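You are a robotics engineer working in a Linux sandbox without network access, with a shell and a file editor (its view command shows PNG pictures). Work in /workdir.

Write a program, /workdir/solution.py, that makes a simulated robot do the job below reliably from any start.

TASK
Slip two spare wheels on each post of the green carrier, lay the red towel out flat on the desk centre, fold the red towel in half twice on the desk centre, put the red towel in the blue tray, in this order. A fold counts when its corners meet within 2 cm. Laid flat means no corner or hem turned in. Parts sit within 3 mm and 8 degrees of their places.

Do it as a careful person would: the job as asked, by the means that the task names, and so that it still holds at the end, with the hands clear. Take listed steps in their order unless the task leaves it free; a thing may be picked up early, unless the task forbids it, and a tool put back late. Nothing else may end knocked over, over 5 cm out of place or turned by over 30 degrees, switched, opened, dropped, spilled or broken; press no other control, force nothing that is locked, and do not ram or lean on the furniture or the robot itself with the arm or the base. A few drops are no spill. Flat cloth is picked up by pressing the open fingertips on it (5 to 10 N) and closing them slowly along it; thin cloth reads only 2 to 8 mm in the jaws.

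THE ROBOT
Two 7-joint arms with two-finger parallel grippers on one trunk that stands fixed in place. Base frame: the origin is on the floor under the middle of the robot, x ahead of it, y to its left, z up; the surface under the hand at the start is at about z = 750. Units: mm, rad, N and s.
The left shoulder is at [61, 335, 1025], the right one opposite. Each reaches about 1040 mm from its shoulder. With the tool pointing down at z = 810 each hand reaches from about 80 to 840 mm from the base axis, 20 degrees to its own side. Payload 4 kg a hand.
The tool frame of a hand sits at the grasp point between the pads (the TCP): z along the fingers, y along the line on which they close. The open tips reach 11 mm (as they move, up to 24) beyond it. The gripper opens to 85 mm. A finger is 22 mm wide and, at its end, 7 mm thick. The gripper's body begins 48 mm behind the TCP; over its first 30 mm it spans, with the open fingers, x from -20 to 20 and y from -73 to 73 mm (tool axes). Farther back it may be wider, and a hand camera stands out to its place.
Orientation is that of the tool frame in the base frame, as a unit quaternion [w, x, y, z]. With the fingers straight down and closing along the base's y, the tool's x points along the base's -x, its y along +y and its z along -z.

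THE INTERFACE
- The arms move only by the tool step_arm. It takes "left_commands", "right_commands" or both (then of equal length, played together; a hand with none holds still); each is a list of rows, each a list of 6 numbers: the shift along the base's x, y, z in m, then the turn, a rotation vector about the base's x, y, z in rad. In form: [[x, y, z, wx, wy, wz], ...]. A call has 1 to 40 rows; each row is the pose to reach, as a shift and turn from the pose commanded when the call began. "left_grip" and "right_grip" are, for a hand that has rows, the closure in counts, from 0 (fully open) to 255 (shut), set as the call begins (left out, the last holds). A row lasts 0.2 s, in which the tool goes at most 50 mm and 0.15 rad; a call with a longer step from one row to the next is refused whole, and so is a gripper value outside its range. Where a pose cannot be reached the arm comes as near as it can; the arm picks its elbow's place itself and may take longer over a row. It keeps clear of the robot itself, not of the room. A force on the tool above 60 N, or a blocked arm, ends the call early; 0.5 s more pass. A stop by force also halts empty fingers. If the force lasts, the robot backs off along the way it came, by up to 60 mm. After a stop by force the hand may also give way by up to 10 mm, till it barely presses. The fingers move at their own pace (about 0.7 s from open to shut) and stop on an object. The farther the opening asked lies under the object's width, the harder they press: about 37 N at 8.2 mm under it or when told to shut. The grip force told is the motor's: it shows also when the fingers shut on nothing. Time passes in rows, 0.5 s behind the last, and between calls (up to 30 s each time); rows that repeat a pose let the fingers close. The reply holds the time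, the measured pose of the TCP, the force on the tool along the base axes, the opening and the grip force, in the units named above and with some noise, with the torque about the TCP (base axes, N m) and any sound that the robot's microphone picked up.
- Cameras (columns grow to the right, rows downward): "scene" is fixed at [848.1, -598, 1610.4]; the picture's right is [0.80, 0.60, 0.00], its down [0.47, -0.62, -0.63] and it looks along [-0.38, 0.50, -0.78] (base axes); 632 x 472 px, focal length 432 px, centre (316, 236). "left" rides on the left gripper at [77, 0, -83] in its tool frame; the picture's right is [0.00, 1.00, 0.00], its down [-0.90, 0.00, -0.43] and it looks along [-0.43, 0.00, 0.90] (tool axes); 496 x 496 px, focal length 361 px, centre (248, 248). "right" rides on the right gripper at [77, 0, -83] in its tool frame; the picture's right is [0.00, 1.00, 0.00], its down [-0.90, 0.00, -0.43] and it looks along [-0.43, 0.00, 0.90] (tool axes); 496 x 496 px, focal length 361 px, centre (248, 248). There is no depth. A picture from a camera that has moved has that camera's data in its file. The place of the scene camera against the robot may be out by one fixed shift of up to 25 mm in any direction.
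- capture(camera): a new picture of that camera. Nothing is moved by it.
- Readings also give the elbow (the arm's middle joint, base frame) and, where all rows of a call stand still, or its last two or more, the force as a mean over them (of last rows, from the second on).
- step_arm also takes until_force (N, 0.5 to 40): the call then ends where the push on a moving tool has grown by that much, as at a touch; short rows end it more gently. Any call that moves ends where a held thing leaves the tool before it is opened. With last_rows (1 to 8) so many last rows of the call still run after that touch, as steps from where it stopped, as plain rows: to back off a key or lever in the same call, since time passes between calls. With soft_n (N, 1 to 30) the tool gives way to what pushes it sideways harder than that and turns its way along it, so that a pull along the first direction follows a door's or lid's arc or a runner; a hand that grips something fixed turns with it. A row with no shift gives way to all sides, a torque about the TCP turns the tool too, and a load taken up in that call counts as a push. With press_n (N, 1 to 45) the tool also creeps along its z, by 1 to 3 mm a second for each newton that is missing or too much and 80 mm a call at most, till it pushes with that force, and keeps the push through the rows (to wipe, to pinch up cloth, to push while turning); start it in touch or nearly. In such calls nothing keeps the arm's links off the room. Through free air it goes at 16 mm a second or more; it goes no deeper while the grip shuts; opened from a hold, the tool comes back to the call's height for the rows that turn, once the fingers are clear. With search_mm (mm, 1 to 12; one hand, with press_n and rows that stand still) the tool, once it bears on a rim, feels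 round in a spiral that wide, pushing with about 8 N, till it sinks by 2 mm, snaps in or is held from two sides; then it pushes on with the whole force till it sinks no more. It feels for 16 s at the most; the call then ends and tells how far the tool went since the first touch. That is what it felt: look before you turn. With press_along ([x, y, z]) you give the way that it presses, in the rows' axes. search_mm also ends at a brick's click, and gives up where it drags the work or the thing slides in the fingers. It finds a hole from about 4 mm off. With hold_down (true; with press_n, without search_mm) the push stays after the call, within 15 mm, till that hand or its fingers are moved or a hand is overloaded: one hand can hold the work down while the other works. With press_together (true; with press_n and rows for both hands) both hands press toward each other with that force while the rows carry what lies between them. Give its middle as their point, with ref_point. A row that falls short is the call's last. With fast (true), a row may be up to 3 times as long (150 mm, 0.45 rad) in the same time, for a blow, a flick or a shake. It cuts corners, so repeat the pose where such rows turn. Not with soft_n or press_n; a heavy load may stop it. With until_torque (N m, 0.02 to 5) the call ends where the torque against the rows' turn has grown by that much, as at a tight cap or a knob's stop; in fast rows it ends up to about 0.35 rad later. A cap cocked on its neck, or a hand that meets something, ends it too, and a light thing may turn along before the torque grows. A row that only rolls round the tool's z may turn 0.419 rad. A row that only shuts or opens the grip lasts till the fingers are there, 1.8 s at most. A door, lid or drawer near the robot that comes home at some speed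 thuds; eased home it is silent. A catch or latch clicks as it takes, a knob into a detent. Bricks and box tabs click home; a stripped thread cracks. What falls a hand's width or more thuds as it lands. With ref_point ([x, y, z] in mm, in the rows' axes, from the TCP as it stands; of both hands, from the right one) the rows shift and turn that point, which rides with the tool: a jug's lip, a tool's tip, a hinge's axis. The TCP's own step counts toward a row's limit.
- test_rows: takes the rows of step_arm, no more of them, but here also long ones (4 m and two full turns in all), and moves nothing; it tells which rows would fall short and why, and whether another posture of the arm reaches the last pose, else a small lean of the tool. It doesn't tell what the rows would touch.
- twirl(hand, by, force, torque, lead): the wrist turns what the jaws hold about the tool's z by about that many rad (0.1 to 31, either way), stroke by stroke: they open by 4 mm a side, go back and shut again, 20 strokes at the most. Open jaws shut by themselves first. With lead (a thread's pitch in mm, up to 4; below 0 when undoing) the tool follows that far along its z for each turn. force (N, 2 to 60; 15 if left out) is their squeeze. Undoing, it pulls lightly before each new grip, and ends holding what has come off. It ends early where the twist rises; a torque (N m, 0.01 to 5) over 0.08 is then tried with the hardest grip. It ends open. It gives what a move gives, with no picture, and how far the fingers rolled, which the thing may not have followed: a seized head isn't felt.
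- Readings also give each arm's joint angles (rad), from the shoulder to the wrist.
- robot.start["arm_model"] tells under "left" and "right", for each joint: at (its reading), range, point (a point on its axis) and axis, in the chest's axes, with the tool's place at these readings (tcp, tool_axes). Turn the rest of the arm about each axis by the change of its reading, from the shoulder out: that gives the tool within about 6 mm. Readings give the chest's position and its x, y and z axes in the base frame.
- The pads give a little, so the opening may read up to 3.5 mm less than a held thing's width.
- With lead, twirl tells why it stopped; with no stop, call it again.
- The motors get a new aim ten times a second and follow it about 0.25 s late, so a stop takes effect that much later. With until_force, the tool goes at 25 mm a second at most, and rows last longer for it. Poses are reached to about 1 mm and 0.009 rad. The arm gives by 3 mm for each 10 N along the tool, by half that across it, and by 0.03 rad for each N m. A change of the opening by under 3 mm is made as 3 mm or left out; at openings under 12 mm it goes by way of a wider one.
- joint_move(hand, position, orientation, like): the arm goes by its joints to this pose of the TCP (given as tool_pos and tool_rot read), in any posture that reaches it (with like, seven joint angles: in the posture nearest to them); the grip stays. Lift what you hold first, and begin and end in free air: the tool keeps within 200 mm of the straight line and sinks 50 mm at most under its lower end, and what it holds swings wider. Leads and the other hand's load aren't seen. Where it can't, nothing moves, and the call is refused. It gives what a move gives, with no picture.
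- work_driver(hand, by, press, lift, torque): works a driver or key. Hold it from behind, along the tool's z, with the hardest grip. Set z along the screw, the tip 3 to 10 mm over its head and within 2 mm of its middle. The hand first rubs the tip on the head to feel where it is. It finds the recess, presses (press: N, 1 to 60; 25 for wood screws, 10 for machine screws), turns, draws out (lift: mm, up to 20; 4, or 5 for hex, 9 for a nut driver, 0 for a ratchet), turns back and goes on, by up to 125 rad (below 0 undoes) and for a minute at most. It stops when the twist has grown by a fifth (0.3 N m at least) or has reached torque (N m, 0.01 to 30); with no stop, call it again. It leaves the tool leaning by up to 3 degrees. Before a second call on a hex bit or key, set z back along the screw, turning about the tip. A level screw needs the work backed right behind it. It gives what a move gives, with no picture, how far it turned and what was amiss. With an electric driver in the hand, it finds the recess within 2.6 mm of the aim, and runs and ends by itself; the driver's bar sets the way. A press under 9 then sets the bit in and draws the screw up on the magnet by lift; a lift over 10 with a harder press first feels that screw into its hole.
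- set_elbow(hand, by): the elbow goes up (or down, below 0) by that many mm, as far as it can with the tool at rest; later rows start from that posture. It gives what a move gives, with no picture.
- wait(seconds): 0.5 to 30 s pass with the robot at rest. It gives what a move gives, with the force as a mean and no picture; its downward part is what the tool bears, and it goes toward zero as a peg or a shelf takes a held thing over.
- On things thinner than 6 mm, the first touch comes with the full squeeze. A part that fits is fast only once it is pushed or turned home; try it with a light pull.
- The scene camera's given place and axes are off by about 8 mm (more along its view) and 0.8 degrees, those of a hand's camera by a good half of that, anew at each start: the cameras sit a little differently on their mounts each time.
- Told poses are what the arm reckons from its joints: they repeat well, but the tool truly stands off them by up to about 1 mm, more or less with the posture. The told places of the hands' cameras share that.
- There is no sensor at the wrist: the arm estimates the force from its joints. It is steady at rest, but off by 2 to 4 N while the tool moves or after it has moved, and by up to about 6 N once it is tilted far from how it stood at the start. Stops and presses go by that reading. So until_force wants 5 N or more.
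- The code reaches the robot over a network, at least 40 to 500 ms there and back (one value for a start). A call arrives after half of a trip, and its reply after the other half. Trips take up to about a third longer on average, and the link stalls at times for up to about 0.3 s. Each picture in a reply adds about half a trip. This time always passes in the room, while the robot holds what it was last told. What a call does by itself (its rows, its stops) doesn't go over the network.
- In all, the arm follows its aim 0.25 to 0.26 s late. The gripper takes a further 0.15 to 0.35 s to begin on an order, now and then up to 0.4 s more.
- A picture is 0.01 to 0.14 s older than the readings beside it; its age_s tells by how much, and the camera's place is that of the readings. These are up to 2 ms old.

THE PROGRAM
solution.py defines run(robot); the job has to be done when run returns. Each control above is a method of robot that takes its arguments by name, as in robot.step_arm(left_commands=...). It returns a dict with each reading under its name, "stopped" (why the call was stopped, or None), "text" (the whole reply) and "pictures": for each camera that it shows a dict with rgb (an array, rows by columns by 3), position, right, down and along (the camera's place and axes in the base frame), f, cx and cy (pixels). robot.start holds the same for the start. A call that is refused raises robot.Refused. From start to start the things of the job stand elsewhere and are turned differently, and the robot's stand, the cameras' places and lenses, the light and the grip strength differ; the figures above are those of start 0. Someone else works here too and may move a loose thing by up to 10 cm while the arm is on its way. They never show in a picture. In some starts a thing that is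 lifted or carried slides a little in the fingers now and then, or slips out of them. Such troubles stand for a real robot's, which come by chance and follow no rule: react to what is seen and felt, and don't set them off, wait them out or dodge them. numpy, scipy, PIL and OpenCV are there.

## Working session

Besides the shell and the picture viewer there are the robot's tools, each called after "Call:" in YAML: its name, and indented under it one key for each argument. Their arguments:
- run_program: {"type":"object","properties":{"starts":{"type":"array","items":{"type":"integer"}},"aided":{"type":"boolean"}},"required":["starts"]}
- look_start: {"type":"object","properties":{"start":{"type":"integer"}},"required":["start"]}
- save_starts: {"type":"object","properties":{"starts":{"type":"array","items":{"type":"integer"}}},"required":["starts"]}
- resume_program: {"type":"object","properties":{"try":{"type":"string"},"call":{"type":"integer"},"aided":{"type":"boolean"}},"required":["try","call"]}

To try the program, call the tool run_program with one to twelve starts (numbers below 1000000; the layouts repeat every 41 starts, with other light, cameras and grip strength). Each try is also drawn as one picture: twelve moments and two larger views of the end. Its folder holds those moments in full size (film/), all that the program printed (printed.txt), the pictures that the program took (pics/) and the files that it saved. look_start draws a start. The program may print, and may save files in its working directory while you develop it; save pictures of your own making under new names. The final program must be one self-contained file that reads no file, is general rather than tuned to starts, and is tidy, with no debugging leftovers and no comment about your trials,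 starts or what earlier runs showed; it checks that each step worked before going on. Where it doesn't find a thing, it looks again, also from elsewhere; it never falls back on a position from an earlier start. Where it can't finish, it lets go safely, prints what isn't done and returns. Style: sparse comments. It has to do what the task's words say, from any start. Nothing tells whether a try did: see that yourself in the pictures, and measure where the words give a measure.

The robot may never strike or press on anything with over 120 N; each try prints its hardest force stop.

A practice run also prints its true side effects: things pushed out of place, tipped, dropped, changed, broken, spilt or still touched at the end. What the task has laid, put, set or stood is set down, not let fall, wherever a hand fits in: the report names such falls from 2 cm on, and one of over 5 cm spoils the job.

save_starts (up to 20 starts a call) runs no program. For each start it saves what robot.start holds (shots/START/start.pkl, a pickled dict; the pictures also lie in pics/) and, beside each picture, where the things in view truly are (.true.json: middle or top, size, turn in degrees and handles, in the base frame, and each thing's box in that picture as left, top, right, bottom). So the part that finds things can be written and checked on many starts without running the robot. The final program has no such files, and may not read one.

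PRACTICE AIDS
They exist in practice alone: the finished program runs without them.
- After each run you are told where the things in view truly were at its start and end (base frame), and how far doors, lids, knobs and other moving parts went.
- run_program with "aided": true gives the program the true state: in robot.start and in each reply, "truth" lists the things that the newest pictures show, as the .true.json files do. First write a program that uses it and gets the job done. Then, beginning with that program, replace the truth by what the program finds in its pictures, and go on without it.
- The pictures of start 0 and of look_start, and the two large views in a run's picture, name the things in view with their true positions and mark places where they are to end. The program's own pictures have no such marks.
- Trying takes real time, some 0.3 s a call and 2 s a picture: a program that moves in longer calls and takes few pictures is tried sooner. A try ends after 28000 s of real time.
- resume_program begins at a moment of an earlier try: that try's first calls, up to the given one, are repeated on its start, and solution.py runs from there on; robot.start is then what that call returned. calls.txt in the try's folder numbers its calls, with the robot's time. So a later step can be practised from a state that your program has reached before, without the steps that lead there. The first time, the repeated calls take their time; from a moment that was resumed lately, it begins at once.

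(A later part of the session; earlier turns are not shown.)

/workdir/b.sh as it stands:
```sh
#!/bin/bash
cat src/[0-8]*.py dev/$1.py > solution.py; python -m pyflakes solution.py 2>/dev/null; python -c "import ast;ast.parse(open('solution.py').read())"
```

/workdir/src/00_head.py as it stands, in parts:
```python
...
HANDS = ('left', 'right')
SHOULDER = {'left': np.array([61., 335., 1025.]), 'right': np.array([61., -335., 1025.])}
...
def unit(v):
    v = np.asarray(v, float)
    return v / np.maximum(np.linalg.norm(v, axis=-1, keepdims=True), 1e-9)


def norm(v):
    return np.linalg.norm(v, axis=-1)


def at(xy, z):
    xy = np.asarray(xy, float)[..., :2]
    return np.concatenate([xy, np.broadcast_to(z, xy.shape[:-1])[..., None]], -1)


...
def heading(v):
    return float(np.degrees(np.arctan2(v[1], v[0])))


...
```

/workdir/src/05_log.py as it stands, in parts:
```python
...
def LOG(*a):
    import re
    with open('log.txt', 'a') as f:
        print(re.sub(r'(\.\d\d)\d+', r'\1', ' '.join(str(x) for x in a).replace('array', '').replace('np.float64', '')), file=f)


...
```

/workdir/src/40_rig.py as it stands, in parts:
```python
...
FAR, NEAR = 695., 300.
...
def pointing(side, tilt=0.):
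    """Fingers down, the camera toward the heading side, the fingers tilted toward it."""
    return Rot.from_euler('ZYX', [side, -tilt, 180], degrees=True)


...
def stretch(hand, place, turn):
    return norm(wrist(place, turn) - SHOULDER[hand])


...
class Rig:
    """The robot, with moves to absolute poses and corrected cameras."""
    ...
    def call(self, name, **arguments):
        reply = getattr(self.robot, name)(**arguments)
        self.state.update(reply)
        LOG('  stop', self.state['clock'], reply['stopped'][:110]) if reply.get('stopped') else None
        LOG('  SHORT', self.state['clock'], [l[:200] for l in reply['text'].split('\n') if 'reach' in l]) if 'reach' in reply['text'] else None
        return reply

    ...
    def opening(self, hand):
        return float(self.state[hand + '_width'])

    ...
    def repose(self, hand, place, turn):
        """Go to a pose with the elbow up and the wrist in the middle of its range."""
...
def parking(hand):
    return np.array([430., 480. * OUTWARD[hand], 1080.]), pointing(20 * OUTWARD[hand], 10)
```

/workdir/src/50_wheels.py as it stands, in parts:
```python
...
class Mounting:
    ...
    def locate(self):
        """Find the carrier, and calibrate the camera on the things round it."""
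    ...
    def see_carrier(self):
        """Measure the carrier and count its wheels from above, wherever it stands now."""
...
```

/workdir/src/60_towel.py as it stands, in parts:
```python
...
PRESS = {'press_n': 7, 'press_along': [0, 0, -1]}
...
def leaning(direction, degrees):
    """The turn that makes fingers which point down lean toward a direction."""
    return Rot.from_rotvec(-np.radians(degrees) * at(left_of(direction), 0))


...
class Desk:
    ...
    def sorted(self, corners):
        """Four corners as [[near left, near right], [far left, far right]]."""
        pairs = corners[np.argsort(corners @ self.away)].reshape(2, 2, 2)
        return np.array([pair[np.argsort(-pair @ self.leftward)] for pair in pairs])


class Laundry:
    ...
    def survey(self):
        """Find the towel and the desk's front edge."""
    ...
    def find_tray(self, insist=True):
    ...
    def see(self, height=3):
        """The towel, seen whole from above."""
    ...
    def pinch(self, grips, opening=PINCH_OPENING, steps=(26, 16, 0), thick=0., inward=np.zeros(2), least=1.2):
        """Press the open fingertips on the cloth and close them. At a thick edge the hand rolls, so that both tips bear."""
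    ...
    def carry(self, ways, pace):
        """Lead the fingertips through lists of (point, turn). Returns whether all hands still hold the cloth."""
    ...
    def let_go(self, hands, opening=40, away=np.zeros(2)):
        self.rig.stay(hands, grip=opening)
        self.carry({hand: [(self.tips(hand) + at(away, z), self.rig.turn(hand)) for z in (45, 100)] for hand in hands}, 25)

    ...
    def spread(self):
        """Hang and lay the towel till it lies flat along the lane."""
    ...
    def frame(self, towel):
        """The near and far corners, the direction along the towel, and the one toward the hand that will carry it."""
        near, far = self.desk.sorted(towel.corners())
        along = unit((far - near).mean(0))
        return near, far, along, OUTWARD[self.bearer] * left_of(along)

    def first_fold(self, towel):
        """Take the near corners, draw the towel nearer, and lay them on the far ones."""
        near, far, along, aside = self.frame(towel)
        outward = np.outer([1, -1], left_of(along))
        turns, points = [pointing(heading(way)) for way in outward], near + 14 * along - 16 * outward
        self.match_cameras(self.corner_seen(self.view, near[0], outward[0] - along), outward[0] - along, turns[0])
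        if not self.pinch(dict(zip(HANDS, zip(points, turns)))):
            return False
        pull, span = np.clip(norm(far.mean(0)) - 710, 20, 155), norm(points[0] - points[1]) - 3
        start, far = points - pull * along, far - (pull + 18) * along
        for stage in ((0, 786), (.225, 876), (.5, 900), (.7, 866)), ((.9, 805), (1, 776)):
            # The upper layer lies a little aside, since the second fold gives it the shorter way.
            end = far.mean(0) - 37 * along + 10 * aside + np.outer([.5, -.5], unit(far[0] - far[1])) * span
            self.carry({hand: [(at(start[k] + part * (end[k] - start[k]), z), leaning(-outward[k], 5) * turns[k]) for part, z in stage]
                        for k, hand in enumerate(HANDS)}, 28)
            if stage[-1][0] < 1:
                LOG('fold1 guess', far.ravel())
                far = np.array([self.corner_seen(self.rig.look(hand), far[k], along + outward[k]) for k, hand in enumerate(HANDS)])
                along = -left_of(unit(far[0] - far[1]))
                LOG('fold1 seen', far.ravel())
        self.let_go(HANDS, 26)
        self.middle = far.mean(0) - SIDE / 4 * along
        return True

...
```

Call:
run_program:
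  starts: [3,13,16,18,1,7]
  aided: true

```text
start 3: the program ran to its end; ended at 251 s after 120 calls; force stops 0; side effects: none; picture: runs/033_start3/film.png
truly, at the start (base frame, mm): green wheel carrier middle [633.0, -436.0, 789.0], turned -86.0 degrees; white-rimmed spare wheel middle [459.0, -388.0, 768.0], turned -167.0 degrees; white-rimmed spare wheel middle [483.0, -488.0, 768.0], turned -86.0 degrees; white-rimmed spare wheel middle [555.0, -399.0, 768.0], turned -86.0 degrees; white-rimmed spare wheel middle [561.0, -483.0, 768.0], turned -86.0 degrees; red towel middle [568.0, -65.0, 768.0], its own corners [[556.0, -33.0, 753.0], [453.0, -97.0, 756.0], [670.0, -159.0, 753.0], [598.0, 80.0, 753.0]], 32% lying open; desk centre top [615.0, -90.0, 750.0], turned -90.0 degrees; pit tray top [550.0, 272.0, 754.0], turned -88.0 degrees; small plywood board middle [558.0, -441.0, 753.0], turned -86.0 degrees; blue tray middle [550.0, 272.0, 765.0], turned -88.0 degrees; 2 mm black hex key middle [850.0, 25.0, 751.0], turned -102.0 degrees; wheel nut middle [715.0, -515.0, 780.0], turned -70.0 degrees
truly, at the end (base frame, mm): green wheel carrier middle [633.0, -436.0, 789.0], turned -86.0 degrees; white-rimmed spare wheel middle [459.0, -388.0, 768.0], turned -167.0 degrees; white-rimmed spare wheel middle [483.0, -488.0, 768.0], turned -86.0 degrees; white-rimmed spare wheel middle [555.0, -399.0, 768.0], turned -86.0 degrees; white-rimmed spare wheel middle [561.0, -483.0, 768.0], turned -86.0 degrees; red towel middle [587.0, -91.0, 756.0], its own corners [[685.0, 44.0, 753.0], [677.0, -234.0, 756.0], [683.0, -223.0, 763.0], [671.0, 55.0, 762.0]], 52% lying open; desk centre top [615.0, -90.0, 750.0], turned -90.0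 degrees; pit tray top [550.0, 272.0, 754.0], turned -88.0 degrees; instruction sheet middle [535.0, 650.0, 750.0], its own corners [[423.0, 712.0, 750.0], [438.0, 565.0, 750.0], [647.0, 587.0, 750.0], [632.0, 734.0, 750.0]], 100% lying open; blue tray middle [550.0, 272.0, 765.0], turned -88.0 degrees
truly, parts that move: shock absorber rod slides from 0 (shut) to 11 (open) mm: -0 at the start, -0 to -0 on the way, -0 at the end; right suspension arm turns from 0 (shut) to 22 (open) degrees: -0 at the start, -0 to -0 on the way, -0 at the end
END 250.3

start 13: the program ran to its end; ended at 267 s after 122 calls; force stops 0; side effects: none; picture: runs/033_start13/film.png
truly, at the start (base frame, mm): green wheel carrier middle [769.0, -297.0, 788.0], turned 112.0 degrees; white-rimmed spare wheel middle [567.0, -321.0, 767.0], turned -154.0 degrees; white-rimmed spare wheel middle [611.0, -387.0, 768.0], turned -84.0 degrees; white-rimmed spare wheel middle [680.0, -295.0, 768.0], turned -84.0 degrees; white-rimmed spare wheel middle [700.0, -425.0, 766.0], turned 30.0 degrees; red towel middle [754.0, -16.0, 768.0], its own corners [[733.0, 6.0, 753.0], [670.0, -90.0, 756.0], [893.0, -48.0, 753.0], [710.0, 134.0, 753.0]], 34% lying open; desk centre top [715.0, -40.0, 750.0], turned -90.0 degrees; pit tray top [647.0, 303.0, 754.0], turned -89.0 degrees; small plywood board middle [684.0, -337.0, 753.0], turned -84.0 degrees; blue tray middle [647.0, 303.0, 765.0], turned -89.0 degrees
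truly, at the end (base frame, mm): green wheel carrier middle [769.0, -297.0, 788.0], turned 112.0 degrees; white-rimmed spare wheel middle [567.0, -321.0, 767.0], turned -154.0 degrees; white-rimmed spare wheel middle [611.0, -387.0, 768.0], turned -84.0 degrees; white-rimmed spare wheel middle [680.0, -295.0, 768.0], turned -84.0 degrees; white-rimmed spare wheel middle [700.0, -425.0, 766.0], turned 30.0 degrees; red towel middle [667.0, -60.0, 757.0], its own corners [[753.0, 78.0, 753.0], [766.0, -195.0, 756.0], [776.0, -181.0, 765.0], [745.0, 82.0, 757.0]], 50% lying open; desk centre top [715.0, -40.0, 750.0], turned -90.0 degrees; pit tray top [647.0, 303.0, 754.0], turned -89.0 degrees; blue tray middle [647.0, 303.0, 765.0], turned -89.0 degrees; instruction sheet middle [635.0, 700.0, 750.0], its own corners [[523.0, 762.0, 750.0], [538.0, 615.0, 750.0], [747.0, 637.0, 750.0], [732.0, 784.0, 750.0]], 100% lying open
truly, parts that move: tester knob turns from 0 (shut) to 135 (open) degrees: 45 at the start, 45 to 45 on the way, 45 at the end; right suspension arm turns from 0 (shut) to 22 (open) degrees: -0 at the start, -0 to -0 on the way, -0 at the end
END 266.5

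start 16: the program ran to its end; ended at 340 s after 139 calls; force stops 0; side effects: none; picture: runs/033_start16/film.png
truly, at the start (base frame, mm): green wheel carrier middle [752.0, -170.0, 789.0], turned -80.0 degrees; white-rimmed spare wheel middle [594.0, -154.0, 768.0], turned -80.0 degrees; white-rimmed spare wheel middle [613.0, -248.0, 768.0], turned 47.0 degrees; white-rimmed spare wheel middle [671.0, -141.0, 768.0], turned -80.0 degrees; white-rimmed spare wheel middle [685.0, -224.0, 768.0], turned -80.0 degrees; red towel middle [703.0, 147.0, 767.0], its own corners [[679.0, 179.0, 753.0], [599.0, 86.0, 756.0], [817.0, 55.0, 753.0], [756.0, 318.0, 753.0]], 36% lying open; desk centre top [715.0, 110.0, 750.0], turned -90.0 degrees; pit tray top [650.0, 422.0, 754.0], turned -87.0 degrees; small plywood board middle [678.0, -182.0, 753.0], turned -80.0 degrees; wheel nut middle [815.0, -315.0, 780.0], turned -70.0 degrees; hub carrier middle [818.0, -314.0, 766.0], turned -70.0 degrees; wheel nut middle [815.0, -360.0, 780.0], turned -120.0 degrees
truly, at the end (base frame, mm): green wheel carrier middle [752.0, -170.0, 789.0], turned -80.0 degrees; white-rimmed spare wheel middle [594.0, -154.0, 768.0], turned -80.0 degrees; white-rimmed spare wheel middle [613.0, -248.0, 768.0], turned 47.0 degrees; white-rimmed spare wheel middle [671.0, -141.0, 768.0], turned -80.0 degrees; white-rimmed spare wheel middle [685.0, -224.0, 768.0], turned -80.0 degrees; red towel middle [678.0, 94.0, 756.0], its own corners [[760.0, 238.0, 761.0], [779.0, -37.0, 762.0], [779.0, -29.0, 753.0], [760.0, 236.0, 755.0]], 51% lying open; desk centre top [715.0, 110.0, 750.0], turned -90.0 degrees; pit tray top [650.0, 422.0, 754.0], turned -87.0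 degrees; blue tray middle [650.0, 422.0, 765.0], turned -87.0 degrees
truly, parts that move: shock absorber rod slides from 0 (shut) to 11 (open) mm: -0 at the start, -0 to -0 on the way, -0 at the end; right suspension arm turns from 0 (shut) to 22 (open) degrees: -0 at the start, -0 to -0 on the way, -0 at the end
END 339.2

start 18: the program ran to its end; ended at 234 s after 121 calls; force stops 0; side effects: none; picture: runs/033_start18/film.png
truly, at the start (base frame, mm): green wheel carrier middle [713.0, -185.0, 788.0], turned -111.0 degrees; white-rimmed spare wheel middle [507.0, -128.0, 767.0], turned 71.0 degrees; white-rimmed spare wheel middle [495.0, -266.0, 766.0], turned 12.0 degrees; white-rimmed spare wheel middle [615.0, -173.0, 768.0], turned -90.0 degrees; white-rimmed spare wheel middle [615.0, -257.0, 768.0], turned -90.0 degrees; red towel middle [725.0, 73.0, 770.0], its own corners [[714.0, 119.0, 753.0], [620.0, 29.0, 756.0], [845.0, 0.0, 753.0], [695.0, 206.0, 776.0]], 28% lying open; desk centre top [665.0, 110.0, 750.0], turned -90.0 degrees; pit tray top [600.0, 435.0, 754.0], turned -94.0 degrees; small plywood board middle [615.0, -215.0, 753.0], turned -90.0 degrees
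truly, at the end (base frame, mm): green wheel carrier middle [713.0, -185.0, 788.0], turned -111.0 degrees; white-rimmed spare wheel middle [507.0, -128.0, 767.0], turned 71.0 degrees; white-rimmed spare wheel middle [495.0, -266.0, 766.0], turned 12.0 degrees; white-rimmed spare wheel middle [615.0, -173.0, 768.0], turned -90.0 degrees; white-rimmed spare wheel middle [615.0, -257.0, 768.0], turned -90.0 degrees; red towel middle [604.0, 444.0, 767.0], its own corners [[705.0, 485.0, 757.0], [700.0, 494.0, 782.0], [702.0, 503.0, 767.0], [703.0, 505.0, 759.0]], 27% lying open; desk centre top [665.0, 110.0, 750.0], turned -90.0 degrees; pit tray top [600.0, 435.0, 754.0], turned -94.0 degrees; blue tray middle [600.0, 435.0, 765.0], turned -94.0 degrees
truly, parts that move: shock absorber rod slides from 0 (shut) to 11 (open) mm: -0 at the start, -0 to -0 on the way, -0 at the end; tester knob turns from 0 (shut) to 135 (open) degrees: 45 at the start, 45 to 45 on the way, 45 at the end; right suspension arm turns from 0 (shut) to 22 (open) degrees: -0 at the start, -0 to -0 on the way, -0 at the end; parts scale tare button slides from 0 (shut) to 2 (open) mm: -0 at the start, -0 to -0 on the way, -0 at the end
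END 234.1

start 1: the program ran to its end; ended at 306 s after 120 calls; force stops 0; side effects: none; picture: runs/033_start1/film.png
truly, at the start (base frame, mm): green wheel carrier middle [729.0, -234.0, 787.0], turned -57.0 degrees; white-rimmed spare wheel middle [540.0, -177.0, 767.0], turned 138.0 degrees; white-rimmed spare wheel middle [537.0, -307.0, 768.0], turned -90.0 degrees; white-rimmed spare wheel middle [618.0, -205.0, 768.0], turned 104.0 degrees; white-rimmed spare wheel middle [615.0, -307.0, 768.0], turned -90.0 degrees; red towel middle [711.0, 15.0, 768.0], its own corners [[705.0, 59.0, 753.0], [593.0, 3.0, 758.0], [792.0, -105.0, 753.0], [761.0, 152.0, 753.0]], 33% lying open; desk centre top [665.0, 60.0, 750.0], turned -90.0 degrees; pit tray top [604.0, 414.0, 754.0], turned -87.0 degrees; small plywood board middle [615.0, -265.0, 753.0], turned -90.0 degrees; hub carrier middle [768.0, -364.0, 766.0], turned -70.0 degrees; blue tray middle [604.0, 414.0, 765.0], turned -87.0 degrees; hub carrier middle [767.0, -411.0, 766.0], turned -120.0 degrees
truly, at the end (base frame, mm): green wheel carrier middle [729.0, -234.0, 787.0], turned -57.0 degrees; white-rimmed spare wheel middle [540.0, -177.0, 767.0], turned 138.0 degrees; white-rimmed spare wheel middle [537.0, -307.0, 768.0], turned -90.0 degrees; white-rimmed spare wheel middle [618.0, -205.0, 768.0], turned 104.0 degrees; white-rimmed spare wheel middle [615.0, -307.0, 768.0], turned -90.0 degrees; red towel middle [625.0, 37.0, 756.0], its own corners [[714.0, 176.0, 753.0], [725.0, -101.0, 753.0], [721.0, -82.0, 760.0], [709.0, 181.0, 762.0]], 51% lying open; desk centre top [665.0, 60.0, 750.0], turned -90.0 degrees; pit tray top [604.0, 414.0, 754.0],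 turned -87.0 degrees; blue tray middle [604.0, 414.0, 765.0], turned -87.0 degrees
truly, parts that move: tester knob turns from 0 (shut) to 135 (open) degrees: 45 at the start, 45 to 45 on the way, 45 at the end; right suspension arm turns from 0 (shut) to 22 (open) degrees: -0 at the start, -0 to -0 on the way, -0 at the end
END 305.2

start 7: the program ran to its end; ended at 289 s after 133 calls; force stops 0; side effects: none; picture: runs/033_start7/film.png
truly, at the start (base frame, mm): green wheel carrier middle [690.0, -315.0, 789.0], turned -90.0 degrees; white-rimmed spare wheel middle [513.0, -225.0, 766.0], turned -133.0 degrees; white-rimmed spare wheel middle [537.0, -357.0, 768.0], turned -90.0 degrees; white-rimmed spare wheel middle [615.0, -273.0, 768.0], turned -90.0 degrees; white-rimmed spare wheel middle [615.0, -357.0, 768.0], turned -90.0 degrees; red towel middle [629.0, -11.0, 768.0], its own corners [[595.0, 52.0, 754.0], [535.0, -76.0, 753.0], [728.0, -97.0, 753.0], [627.0, 136.0, 753.0]], 31% lying open; desk centre top [665.0, 10.0, 750.0], turned -90.0 degrees; pit tray top [602.0, 343.0, 754.0], turned -92.0 degrees; small plywood board middle [615.0, -315.0, 753.0], turned -90.0 degrees; blue tray middle [602.0, 343.0, 765.0], turned -92.0 degrees; wheel nut middle [765.0, -415.0, 780.0], turned -70.0 degrees; hub carrier middle [768.0, -414.0, 766.0], turned -70.0 degrees
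truly, at the end (base frame, mm): green wheel carrier middle [690.0, -315.0, 789.0], turned -90.0 degrees; white-rimmed spare wheel middle [513.0, -225.0, 766.0], turned -133.0 degrees; white-rimmed spare wheel middle [537.0, -357.0, 768.0], turned -90.0 degrees; white-rimmed spare wheel middle [615.0, -273.0, 768.0], turned -90.0 degrees; white-rimmed spare wheel middle [615.0, -357.0, 768.0], turned -90.0 degrees; red towel middle [604.0, -23.0, 756.0], its own corners [[711.0, 102.0, 753.0], [681.0, -174.0, 753.0], [689.0, -163.0, 760.0], [705.0, 110.0, 762.0]], 51% lying open; desk centre top [665.0, 10.0, 750.0], turned -90.0 degrees; pit tray top [602.0, 343.0, 754.0], turned -92.0 degrees; blue tray middle [602.0, 343.0, 765.0], turned -92.0 degrees
truly, parts that move: tester knob turns from 0 (shut) to 135 (open) degrees: 45 at the start, 45 to 45 on the way, 45 at the end; right suspension arm turns from 0 (shut) to 22 (open) degrees: -0 at the start, -0 to -0 on the way, -0 at the end
END 288.9
```

```bash
cd /workdir; python dev/sum.py 033 3 13 16 18 1 7; python dev/p2.py 033 3 13 16 18 1 7
```

```text
== 3 
  rounds 2
   f1 L [-13, 11] R [2, 14] jaws 4 4 seen-true [[-1, -2], [3, 4]] dims [190, 184, 281, 282]
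   second_fold False jaws 4 3
   second_fold False jaws 4 4
   second_fold False jaws 4 3 
== 13 
  rounds 2
   f1 L [-8, 8] R [7, 16] jaws 4 4 seen-true [[-5, 3], [2, 5]] dims [188, 185, 280, 283]
   second_fold False jaws 0 6
   second_fold False jaws 4 4
   second_fold False jaws 7 6 
== 16 
  rounds 3
   f1 L [-1, 9] R [3, 10] jaws 4 4 seen-true [[4, -1], [4, 4]] dims [196, 200, 280, 283]
   second_fold False jaws 8 3
   second_fold False jaws 6 4
   second_fold False jaws 7 0 
== 18 
  rounds 2
   f1 L [-8, 10] R [3, 14] jaws 4 5 seen-true [[3, 0], [3, 2]] dims [189, 187, 283, 286]
   seco MAX 16 jaws 7 8 seen-true [-1, -2] flaps [[30, 36], [14, 37], [21, 44], [23, 46]] z [3, 28, 15, 10] dims [193, 203, 130, 143]
   stow MAX 20 jaws 16 [[0, 0], [-5, 9], [-3, 18], [-2, 20]] z [7, 32, 17, 9] dims [200, 203, 135, 147] 
== 1 
  rounds 2
   f1 L [-7, 10] R [6, 13] jaws 4 4 seen-true [[-3, -2], [5, 5]] dims [186, 186, 278, 284]
   second_fold False jaws 6 0
   second_fold False jaws 5 0
   second_fold False jaws 3 0 
== 7 
  rounds 3
   f1 L [-7, 11] R [5, 11] jaws 4 4 seen-true [[-1, 0], [2, 4]] dims [186, 187, 281, 282]
   second_fold False jaws 3 6
   second_fold False jaws 4 4
   second_fold False jaws 4 4 
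3 outer R aim from bottom [23, 21] top [25, 7] tips-aim [-1, 4] [-3, 1] z 758.3 762.87 jaw 4.8 6.5
3 outer R aim from bottom [23, 23] top [29, 6] tips-aim [-2, 4] [-2, 1] z 757.69 762.35 jaw 3.6 4.3
3 outer R aim from bottom [22, 25] top [29, 12] tips-aim [-1, 4] [-2, 3] z 758.17 762.65 jaw 3.1 4.0
13 outer R aim from bottom [17, 23] top [23, 7] tips-aim [-2, 5] [-3, 2] z 762.29 763.23 jaw 6.3 0.0
13 outer R aim from bottom [18, 28] top [25, 19] tips-aim [-2, 6] [-2, 2] z 761.87 763.32 jaw 3.8 6.3
13 outer R aim from bottom [14, 29] top [25, 14] tips-aim [-2, 4] [-3, 2] z 761.28 766.81 jaw 8.4 6.6
16 outer L aim from bottom [19, 23] top [22, 13] tips-aim [-3, 0] [-3, 4] z 761.28 763.34 jaw 8.0 3.6
16 outer L aim from bottom [29, 23] top [27, 25] tips-aim [-2, 0] [-3, 2] z 761.18 763.25 jaw 6.0 6.4
16 outer L aim from bottom [31, 18] top [26, 23] tips-aim [-3, 2] [-2, 3] z 760.51 763.46 jaw 7.6 0.0
18 outer L aim from bottom [19, 20] top [22, 6] tips-aim [0, 3] [-3, 3] z 760.13 762.43 jaw 7.6 8.7
1 outer L aim from bottom [18, 22] top [25, 9] tips-aim [-2, 2] [-2, 3] z 759.07 764.2 jaw 6.7 0.0
1 outer L aim from bottom [19, 28] top [27, 21] tips-aim [-2, 1] [-1, 2] z 759.85 764.88 jaw 5.3 0.0
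1 outer L aim from bottom [23, 26] top [26, 19] tips-aim [0, 2] [-2, 2] z 761.29 764.77 jaw 3.6 0.5
7 outer R aim from bottom [20, 21] top [25, 10] tips-aim [-2, 4] [-2, 2] z 760.9 764.67 jaw 6.4 3.1
7 outer R aim from bottom [28, 29] top [28, 20] tips-aim [-2, 6] [-3, 4] z 762.56 763.48 jaw 3.6 3.9
7 outer R aim from bottom [23, 25] top [24, 8] tips-aim [-1, 4] [-3, 3] z 759.46 762.3 jaw 4.5 4.5
```

```bash
cd /workdir; sed -i 's/end = far.mean(0) - 37 \* along + 10 \* aside/end = far.mean(0) - 37 * along + 6 * aside/' src/60_towel.py
cat > dev/r_pinch.py <<'E'
def truth(rig):
    rig.call('capture', camera='scene')
    return next(np.array(t['own_corners']) for t in rig.state['truth'] if t['name'] == 'red towel')


def run(robot):
    import json, os
    rig = Rig(robot)
    rig.repose('left', *parking('left'))
    m = Mounting(rig)
    m.locate()
    m.see_carrier()
    self = Laundry(rig, m.carrier)
    self.survey()
    self.find_tray()
    self.bearer = 'left'
    rng = np.random.default_rng(int.from_bytes(os.urandom(4), 'little'))
    for cycle in range(2):
        if rig.state['clock'] > 420:
            break
        while not self.first_fold(self.spread()):
            pass
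        towel = self.see(10)
        near, far, along, aside = self.frame(towel)
        side = heading(along)
        (source, target), backward = np.argsort(far @ aside), unit(near - far)

        def least_tilt(hand):
            return next((t for t in range(16, 56, 2) if all(stretch(hand, at(far[k] - 15 * along, 775), leaning(aside, roll) * pointing(side, t)) < FAR - 10
                                                            for k, roll in ((source, 18), (target, 0)))), 56)
        outer, inner = sorted(HANDS, key=lambda hand: (least_tilt(hand), norm(self.middle - SHOULDER[hand][:2])))
        tilt = least_tilt(outer)
        turns = {outer: pointing(side, tilt), inner: pointing(side, tilt + 16)}
        C = truth(rig)
        k = np.argsort(C[:, :2] @ aside)[:2]
        k = k[np.argsort(C[k, 2] - .2 * C[k, :2] @ -aside)]
        M = np.array([along, aside]).T
        for n in range(9):
            C = truth(rig)
            off = (C[k[1]] - C[k[0]])[:2] @ M
            if n and (abs(off[0]) > 16 or abs(off[1] - 5) > 16):
                break
            back, w, e, thick, force = rng.choice([6, 14, 24]), rng.choice([38, 46, 56]), rng.uniform(-9, 7), rng.choice([3, 6, 9]), rng.choice([7, 10])
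            PRESS['press_n'] = int(force)
            hem = C[k[0], :2] + min(off[0], 0) * along
            starts = {outer: hem - back * along + (w / 2 + e) * aside}
            starts[inner] = starts[outer] + 148 * backward[source]
            steps = (*np.arange(w - 8, 14, -8.), 0)
            if not self.pinch({hand: (starts[hand], turns[hand]) for hand in HANDS}, w, steps, thick, aside, -1):
                continue
            jaws = [rig.opening(outer), rig.opening(inner)]
            for_way = lambda stage: {hand: [(at(starts[hand] + v * aside, z), leaning(aside, 14) * turns[hand]) for v, z in stage] for hand in HANDS}
            self.carry(for_way(((20, 800), (60, 840), (100, 860))), 25)
            D = truth(rig)
            tips = self.tips(outer)
            LOG('sample', json.dumps(dict(n=n, outer=outer, tilt=tilt, back=int(back), w=int(w), e=round(e, 1), thick=int(thick), force=int(force), off=off.round().tolist(), jaws=jaws,
                jaws2=[rig.opening(outer), rig.opening(inner)], rel=[[*((D[i] - tips)[:2] @ M).round(), round(D[i, 2] - tips[2])] for i in k])))
            self.carry(for_way(((50, 830), (10, 785), (-8, 766))), 25)
            self.let_go(HANDS, 44)
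        PRESS['press_n'] = 7
        self.middle = towel.middle
    print('END', rig.state['clock'])
E
./b.sh r_pinch
```

```text
(no output)
```

Call:
run_program:
  starts: [3,13,18,1,7,16]
  aided: true

```text
start 3: the program crashed; ended at 737 s after 411 calls; force stops 0; side effects: none; picture: runs/034_start3/film.png
truly, at the start (base frame, mm): green wheel carrier middle [633.0, -436.0, 789.0], turned -86.0 degrees; white-rimmed spare wheel middle [459.0, -388.0, 768.0], turned -167.0 degrees; white-rimmed spare wheel middle [483.0, -488.0, 768.0], turned -86.0 degrees; white-rimmed spare wheel middle [555.0, -399.0, 768.0], turned -86.0 degrees; white-rimmed spare wheel middle [561.0, -483.0, 768.0], turned -86.0 degrees; red towel middle [568.0, -65.0, 768.0], its own corners [[556.0, -33.0, 753.0], [453.0, -97.0, 756.0], [670.0, -159.0, 753.0], [598.0, 80.0, 753.0]], 32% lying open; desk centre top [615.0, -90.0, 750.0], turned -90.0 degrees; pit tray top [550.0, 272.0, 754.0], turned -88.0 degrees; small plywood board middle [558.0, -441.0, 753.0], turned -86.0 degrees; blue tray middle [550.0, 272.0, 765.0], turned -88.0 degrees; 2 mm black hex key middle [850.0, 25.0, 751.0], turned -102.0 degrees; wheel nut middle [715.0, -515.0, 780.0], turned -70.0 degrees
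truly, at the end (base frame, mm): green wheel carrier middle [618.0, -451.0, 789.0], turned -94.0 degrees; white-rimmed spare wheel middle [459.0, -390.0, 768.0], turned -167.0 degrees; white-rimmed spare wheel middle [483.0, -489.0, 768.0], turned -86.0 degrees; white-rimmed spare wheel middle [555.0, -399.0, 768.0], turned -86.0 degrees; white-rimmed spare wheel middle [561.0, -483.0, 768.0], turned -87.0 degrees; red towel middle [579.0, -69.0, 755.0], its own corners [[503.0, -224.0, 753.0], [390.0, 7.0, 700.0], [595.0, -196.0, 753.0], [817.0, -56.0, 756.0]], 60% lying open; desk centre top [615.0, -90.0, 750.0], turned -90.0 degrees; drive cup middle [954.0, 82.0, 756.0], turned 47.0 degrees; right suspension arm middle [992.0, -31.0, 779.0], turned to -0.0 degrees (shut 0.0, open 22.0); thread lock tube middle [879.0, 188.0, 756.0], turned 39.0 degrees; gearbox cover middle [888.0, -232.0, 761.0], turned 176.0 degrees; small screwdriver middle [785.0, 264.0, 758.0], turned 7.0 degrees; small plywood board middle [558.0, -441.0, 753.0], turned -86.0 degrees; crown gear middle [1046.0, -35.0, 782.0], turned to -0.0 degrees (shut 0.0, open 360.0); pinion shaft middle [1042.0, -60.0, 782.0], turned to -0.0 degrees (shut 0.0, open 360.0); pinion in its bearings middle [1042.0, -61.0, 782.0], turned -179.0 degrees
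truly, parts that move: shock absorber rod slides from 0 (shut) to 11 (open) mm: -0 at the start, -0 to -0 on the way, -0 at the end; right suspension arm turns from 0 (shut) to 22 (open) degrees: -0 at the start, -0 to -0 on the way, -0 at the end; pinion shaft turns from 0 (shut) to 360 (open) degrees: -0 at the start, -0 to -0 on the way, -0 at the end; crown gear turns from 0 (shut) to 360 (open) degrees: -0 at the start, -0 to -0 on the way, -0 at the end
Traceback (most recent call last):
  File "solution.py", line 1387, in run
    while not self.first_fold(self.spread()):
                              ~~~~~~~~~~~^^
  File "solution.py", line 1247, in spread
    raise GiveUp('the towel does not lie flat')
<run_path>.GiveUp: the towel does not lie flat

start 13: the program ran to its end; ended at 689 s after 370 calls; force stops 0; side effects: none; picture: runs/034_start13/film.png
truly, at the start (base frame, mm): green wheel carrier middle [769.0, -297.0, 788.0], turned 112.0 degrees; white-rimmed spare wheel middle [567.0, -321.0, 767.0], turned -154.0 degrees; white-rimmed spare wheel middle [611.0, -387.0, 768.0], turned -84.0 degrees; white-rimmed spare wheel middle [680.0, -295.0, 768.0], turned -84.0 degrees; white-rimmed spare wheel middle [700.0, -425.0, 766.0], turned 30.0 degrees; red towel middle [754.0, -16.0, 768.0], its own corners [[733.0, 6.0, 753.0], [670.0, -90.0, 756.0], [893.0, -48.0, 753.0], [710.0, 134.0, 753.0]], 34% lying open; desk centre top [715.0, -40.0, 750.0], turned -90.0 degrees; pit tray top [647.0, 303.0, 754.0], turned -89.0 degrees; small plywood board middle [684.0, -337.0, 753.0], turned -84.0 degrees; blue tray middle [647.0, 303.0, 765.0], turned -89.0 degrees
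truly, at the end (base frame, mm): green wheel carrier middle [773.0, -340.0, 788.0], turned 110.0 degrees; white-rimmed spare wheel middle [568.0, -346.0, 767.0], turned -159.0 degrees; white-rimmed spare wheel middle [609.0, -415.0, 768.0], turned -87.0 degrees; white-rimmed spare wheel middle [682.0, -327.0, 768.0], turned -87.0 degrees; white-rimmed spare wheel middle [696.0, -456.0, 767.0], turned 28.0 degrees; red towel middle [682.0, -144.0, 756.0], its own corners [[780.0, -5.0, 753.0], [770.0, -265.0, 753.0], [766.0, -286.0, 768.0], [775.0, -21.0, 759.0]], 51% lying open; desk centre top [715.0, -40.0, 750.0], turned -90.0 degrees; pit tray top [647.0, 303.0, 754.0], turned -89.0 degrees; small plywood board middle [685.0, -369.0, 753.0], turned -86.0 degrees; drive shaft middle [878.0, -390.0, 753.0], turned -94.0 degrees; drive shaft middle [900.0, -390.0, 753.0], turned -84.0 degrees; wheel nut middle [815.0, -465.0, 780.0], turned -70.0 degrees; hub carrier middle [818.0, -464.0, 766.0], turned -70.0 degrees; gearbox cover middle [988.0, -182.0, 761.0], turned 176.0 degrees; 2 mm black hex key middle [950.0, 75.0, 751.0], turned -102.0 degrees; model car chassis middle [1143.0, -171.0, 766.0], turned -179.0 degrees
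truly, parts that move: tester knob turns from 0 (shut) to 135 (open) degrees: 45 at the start, 45 to 45 on the way, 45 at the end; right suspension arm turns from 0 (shut) to 22 (open) degrees: -0 at the start, -0 to -0 on the way, -0 at the end
END 688.7

start 18: the program ran to its end; ended at 850 s after 468 calls; force stops 0; side effects: none; picture: runs/034_start18/film.png
truly, at the start (base frame, mm): green wheel carrier middle [713.0, -185.0, 788.0], turned -111.0 degrees; white-rimmed spare wheel middle [507.0, -128.0, 767.0], turned 71.0 degrees; white-rimmed spare wheel middle [495.0, -266.0, 766.0], turned 12.0 degrees; white-rimmed spare wheel middle [615.0, -173.0, 768.0], turned -90.0 degrees; white-rimmed spare wheel middle [615.0, -257.0, 768.0], turned -90.0 degrees; red towel middle [725.0, 73.0, 770.0], its own corners [[714.0, 119.0, 753.0], [620.0, 29.0, 756.0], [845.0, 0.0, 753.0], [695.0, 206.0, 776.0]], 28% lying open; desk centre top [665.0, 110.0, 750.0], turned -90.0 degrees; pit tray top [600.0, 435.0, 754.0], turned -94.0 degrees; small plywood board middle [615.0, -215.0, 753.0], turned -90.0 degrees
truly, at the end (base frame, mm): green wheel carrier middle [712.0, -184.0, 788.0], turned -113.0 degrees; white-rimmed spare wheel middle [477.0, -172.0, 762.0], turned 66.0 degrees; white-rimmed spare wheel middle [489.0, -261.0, 766.0], turned 10.0 degrees; white-rimmed spare wheel middle [614.0, -171.0, 768.0], turned -91.0 degrees; white-rimmed spare wheel middle [612.0, -254.0, 768.0], turned -91.0 degrees; red towel middle [621.0, -16.0, 758.0], its own corners [[722.0, 113.0, 758.0], [694.0, -154.0, 782.0], [698.0, -131.0, 757.0], [734.0, 108.0, 754.0]], 50% lying open; desk centre top [665.0, 110.0, 750.0], turned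 -90.0 degrees; pit tray top [600.0, 435.0, 754.0], turned -94.0 degrees; small plywood board middle [613.0, -213.0, 753.0], turned -91.0 degrees; drive shaft middle [828.0, -240.0, 753.0], turned -94.0 degrees; hub carrier middle [768.0, -314.0, 766.0], turned -70.0 degrees; drive shaft middle [850.0, -240.0, 753.0], turned -84.0 degrees; hub carrier middle [767.0, -362.0, 766.0], turned -120.0 degrees; gearbox cover middle [938.0, -32.0, 761.0], turned 176.0 degrees; model rear wing middle [940.0, -250.0, 781.0], turned -6.0 degrees; model shock absorber middle [767.0, -415.0, 757.0], turned -90.0 degrees
truly, parts that move: shock absorber rod slides from 0 (shut) to 11 (open) mm: -0 at the start, -0 to -0 on the way, -0 at the end; tester knob turns from 0 (shut) to 135 (open) degrees: 45 at the start, 45 to 45 on the way, 45 at the end; right suspension arm turns from 0 (shut) to 22 (open) degrees: -0 at the start, -0 to -0 on the way, -0 at the end; crown gear turns from 0 (shut) to 360 (open) degrees: -0 at the start, -0 to -0 on the way, -0 at the end
END 850.3

start 1: the program ran to its end; ended at 818 s after 385 calls; force stops 0; side effects: none; picture: runs/034_start1/film.png
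truly, at the start (base frame, mm): green wheel carrier middle [729.0, -234.0, 787.0], turned -57.0 degrees; white-rimmed spare wheel middle [540.0, -177.0, 767.0], turned 138.0 degrees; white-rimmed spare wheel middle [537.0, -307.0, 768.0], turned -90.0 degrees; white-rimmed spare wheel middle [618.0, -205.0, 768.0], turned 104.0 degrees; white-rimmed spare wheel middle [615.0, -307.0, 768.0], turned -90.0 degrees; red towel middle [711.0, 15.0, 768.0], its own corners [[705.0, 59.0, 753.0], [593.0, 3.0, 758.0], [792.0, -105.0, 753.0], [761.0, 152.0, 753.0]], 33% lying open; desk centre top [665.0, 60.0, 750.0], turned -90.0 degrees; pit tray top [604.0, 414.0, 754.0], turned -87.0 degrees; small plywood board middle [615.0, -265.0, 753.0], turned -90.0 degrees; hub carrier middle [768.0, -364.0, 766.0], turned -70.0 degrees; blue tray middle [604.0, 414.0, 765.0], turned -87.0 degrees; hub carrier middle [767.0, -411.0, 766.0], turned -120.0 degrees
truly, at the end (base frame, mm): green wheel carrier middle [735.0, -226.0, 787.0], turned -59.0 degrees; white-rimmed spare wheel middle [565.0, -164.0, 765.0], turned 155.0 degrees; white-rimmed spare wheel middle [539.0, -303.0, 768.0], turned -90.0 degrees; white-rimmed spare wheel middle [621.0, -201.0, 768.0], turned 103.0 degrees; red towel middle [652.0, -35.0, 757.0], its own corners [[752.0, 94.0, 753.0], [747.0, -162.0, 755.0], [735.0, -174.0, 766.0], [746.0, 90.0, 764.0]], 49% lying open; desk centre top [665.0, 60.0, 750.0], turned -90.0 degrees; pit tray top [604.0, 414.0, 754.0], turned -87.0 degrees; small plywood board middle [617.0, -261.0, 753.0], turned -90.0 degrees; drive shaft middle [828.0, -290.0, 753.0], turned -94.0 degrees; drive shaft middle [850.0, -290.0, 753.0], turned -84.0 degrees; hub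 carrier middle [768.0, -364.0, 766.0], turned -70.0 degrees; gearbox cover middle [938.0, -82.0, 761.0], turned 176.0 degrees; model rear wing middle [940.0, -300.0, 781.0], turned -6.0 degrees; hub carrier middle [767.0, -411.0, 766.0], turned -120.0 degrees; model shock absorber middle [767.0, -465.0, 757.0], turned -90.0 degrees; tester knob middle [870.0, -445.0, 782.0], turned to 45.0 degrees (shut 0.0, open 135.0)
truly, parts that move: tester knob turns from 0 (shut) to 135 (open) degrees: 45 at the start, 45 to 45 on the way, 45 at the end; right suspension arm turns from 0 (shut) to 22 (open) degrees: -0 at the start, -0 to -0 on the way, -0 at the end
END 818.1

start 7: the program ran to its end; ended at 533 s after 261 calls; force stops 0; side effects: none; picture: runs/034_start7/film.png
truly, at the start (base frame, mm): green wheel carrier middle [690.0, -315.0, 789.0], turned -90.0 degrees; white-rimmed spare wheel middle [513.0, -225.0, 766.0], turned -133.0 degrees; white-rimmed spare wheel middle [537.0, -357.0, 768.0], turned -90.0 degrees; white-rimmed spare wheel middle [615.0, -273.0, 768.0], turned -90.0 degrees; white-rimmed spare wheel middle [615.0, -357.0, 768.0], turned -90.0 degrees; red towel middle [629.0, -11.0, 768.0], its own corners [[595.0, 52.0, 754.0], [535.0, -76.0, 753.0], [728.0, -97.0, 753.0], [627.0, 136.0, 753.0]], 31% lying open; desk centre top [665.0, 10.0, 750.0], turned -90.0 degrees; pit tray top [602.0, 343.0, 754.0], turned -92.0 degrees; small plywood board middle [615.0, -315.0, 753.0], turned -90.0 degrees; blue tray middle [602.0, 343.0, 765.0], turned -92.0 degrees; wheel nut middle [765.0, -415.0, 780.0], turned -70.0 degrees; hub carrier middle [768.0, -414.0, 766.0], turned -70.0 degrees
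truly, at the end (base frame, mm): green wheel carrier middle [690.0, -315.0, 789.0], turned -90.0 degrees; white-rimmed spare wheel middle [513.0, -244.0, 768.0], turned -129.0 degrees; white-rimmed spare wheel middle [537.0, -358.0, 768.0], turned -90.0 degrees; white-rimmed spare wheel middle [615.0, -274.0, 768.0], turned -90.0 degrees; white-rimmed spare wheel middle [615.0, -358.0, 768.0], turned -90.0 degrees; red towel middle [629.0, -62.0, 758.0], its own corners [[730.0, 63.0, 761.0], [660.0, -174.0, 760.0], [703.0, -199.0, 753.0], [731.0, 65.0, 755.0]], 47% lying open; desk centre top [665.0, 10.0, 750.0], turned -90.0 degrees; pit tray top [602.0, 343.0, 754.0], turned -92.0 degrees; small plywood board middle [615.0, -316.0, 753.0], turned -90.0 degrees; drive shaft middle [828.0, -340.0, 753.0], turned -94.0 degrees; drive shaft middle [850.0, -340.0, 753.0], turned -84.0 degrees; hub carrier middle [768.0, -414.0, 766.0], turned -70.0 degrees; gearbox cover middle [938.0, -132.0, 761.0], turned 176.0 degrees; hub carrier middle [767.0, -462.0, 766.0], turned -120.0 degrees; model rear wing middle [940.0, -350.0, 781.0], turned -6.0 degrees; 2 mm black hex key middle [900.0, 125.0, 751.0], turned -102.0 degrees
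truly, parts that move: tester knob turns from 0 (shut) to 135 (open) degrees: 45 at the start, 45 to 45 on the way, 45 at the end; right suspension arm turns from 0 (shut) to 22 (open) degrees: -0 at the start, -0 to -0 on the way, -0 at the end
END 532.5

start 16: the program ran to its end; ended at 634 s after 288 calls; force stops 0; side effects: none; picture: runs/034_start16/film.png
truly, at the start (base frame, mm): green wheel carrier middle [752.0, -170.0, 789.0], turned -80.0 degrees; white-rimmed spare wheel middle [594.0, -154.0, 768.0], turned -80.0 degrees; white-rimmed spare wheel middle [613.0, -248.0, 768.0], turned 47.0 degrees; white-rimmed spare wheel middle [671.0, -141.0, 768.0], turned -80.0 degrees; white-rimmed spare wheel middle [685.0, -224.0, 768.0], turned -80.0 degrees; red towel middle [703.0, 147.0, 767.0], its own corners [[679.0, 179.0, 753.0], [599.0, 86.0, 756.0], [817.0, 55.0, 753.0], [756.0, 318.0, 753.0]], 36% lying open; desk centre top [715.0, 110.0, 750.0], turned -90.0 degrees; pit tray top [650.0, 422.0, 754.0], turned -87.0 degrees; small plywood board middle [678.0, -182.0, 753.0], turned -80.0 degrees; wheel nut middle [815.0, -315.0, 780.0], turned -70.0 degrees; hub carrier middle [818.0, -314.0, 766.0], turned -70.0 degrees; wheel nut middle [815.0, -360.0, 780.0], turned -120.0 degrees
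truly, at the end (base frame, mm): green wheel carrier middle [752.0, -170.0, 789.0], turned -80.0 degrees; white-rimmed spare wheel middle [594.0, -154.0, 768.0], turned -80.0 degrees; white-rimmed spare wheel middle [613.0, -248.0, 768.0], turned 47.0 degrees; white-rimmed spare wheel middle [671.0, -141.0, 768.0], turned -80.0 degrees; white-rimmed spare wheel middle [685.0, -224.0, 768.0], turned -80.0 degrees; red towel middle [710.0, 107.0, 759.0], its own corners [[797.0, 230.0, 761.0], [786.0, -39.0, 756.0], [792.0, -18.0, 753.0], [795.0, 237.0, 755.0]], 45% lying open; desk centre top [715.0, 110.0, 750.0], turned -90.0 degrees; pit tray top [650.0, 422.0, 754.0], turned -87.0 degrees; small plywood board middle [678.0, -182.0, 753.0], turned -80.0 degrees; gearbox cover middle [988.0, -32.0, 761.0], turned 176.0 degrees; drive shaft middle [878.0, -240.0, 753.0], turned -94.0 degrees; drive shaft middle [900.0, -240.0, 753.0], turned -84.0 degrees; 2 mm black hex key middle [950.0, 225.0, 751.0], turned -102.0 degrees; wheel nut middle [815.0, -315.0, 780.0], turned -70.0 degrees; hub carrier middle [818.0, -314.0, 766.0], turned -70.0 degrees; right suspension arm middle [1092.0, 169.0, 779.0], turned to -0.0 degrees (shut 0.0, open 22.0)
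truly, parts that move: shock absorber rod slides from 0 (shut) to 11 (open) mm: -0 at the start, -0 to -0 on the way, -0 at the end; right suspension arm turns from 0 (shut) to 22 (open) degrees: -0 at the start, -0 to -0 on the way, -0 at the end
END 632.8
```

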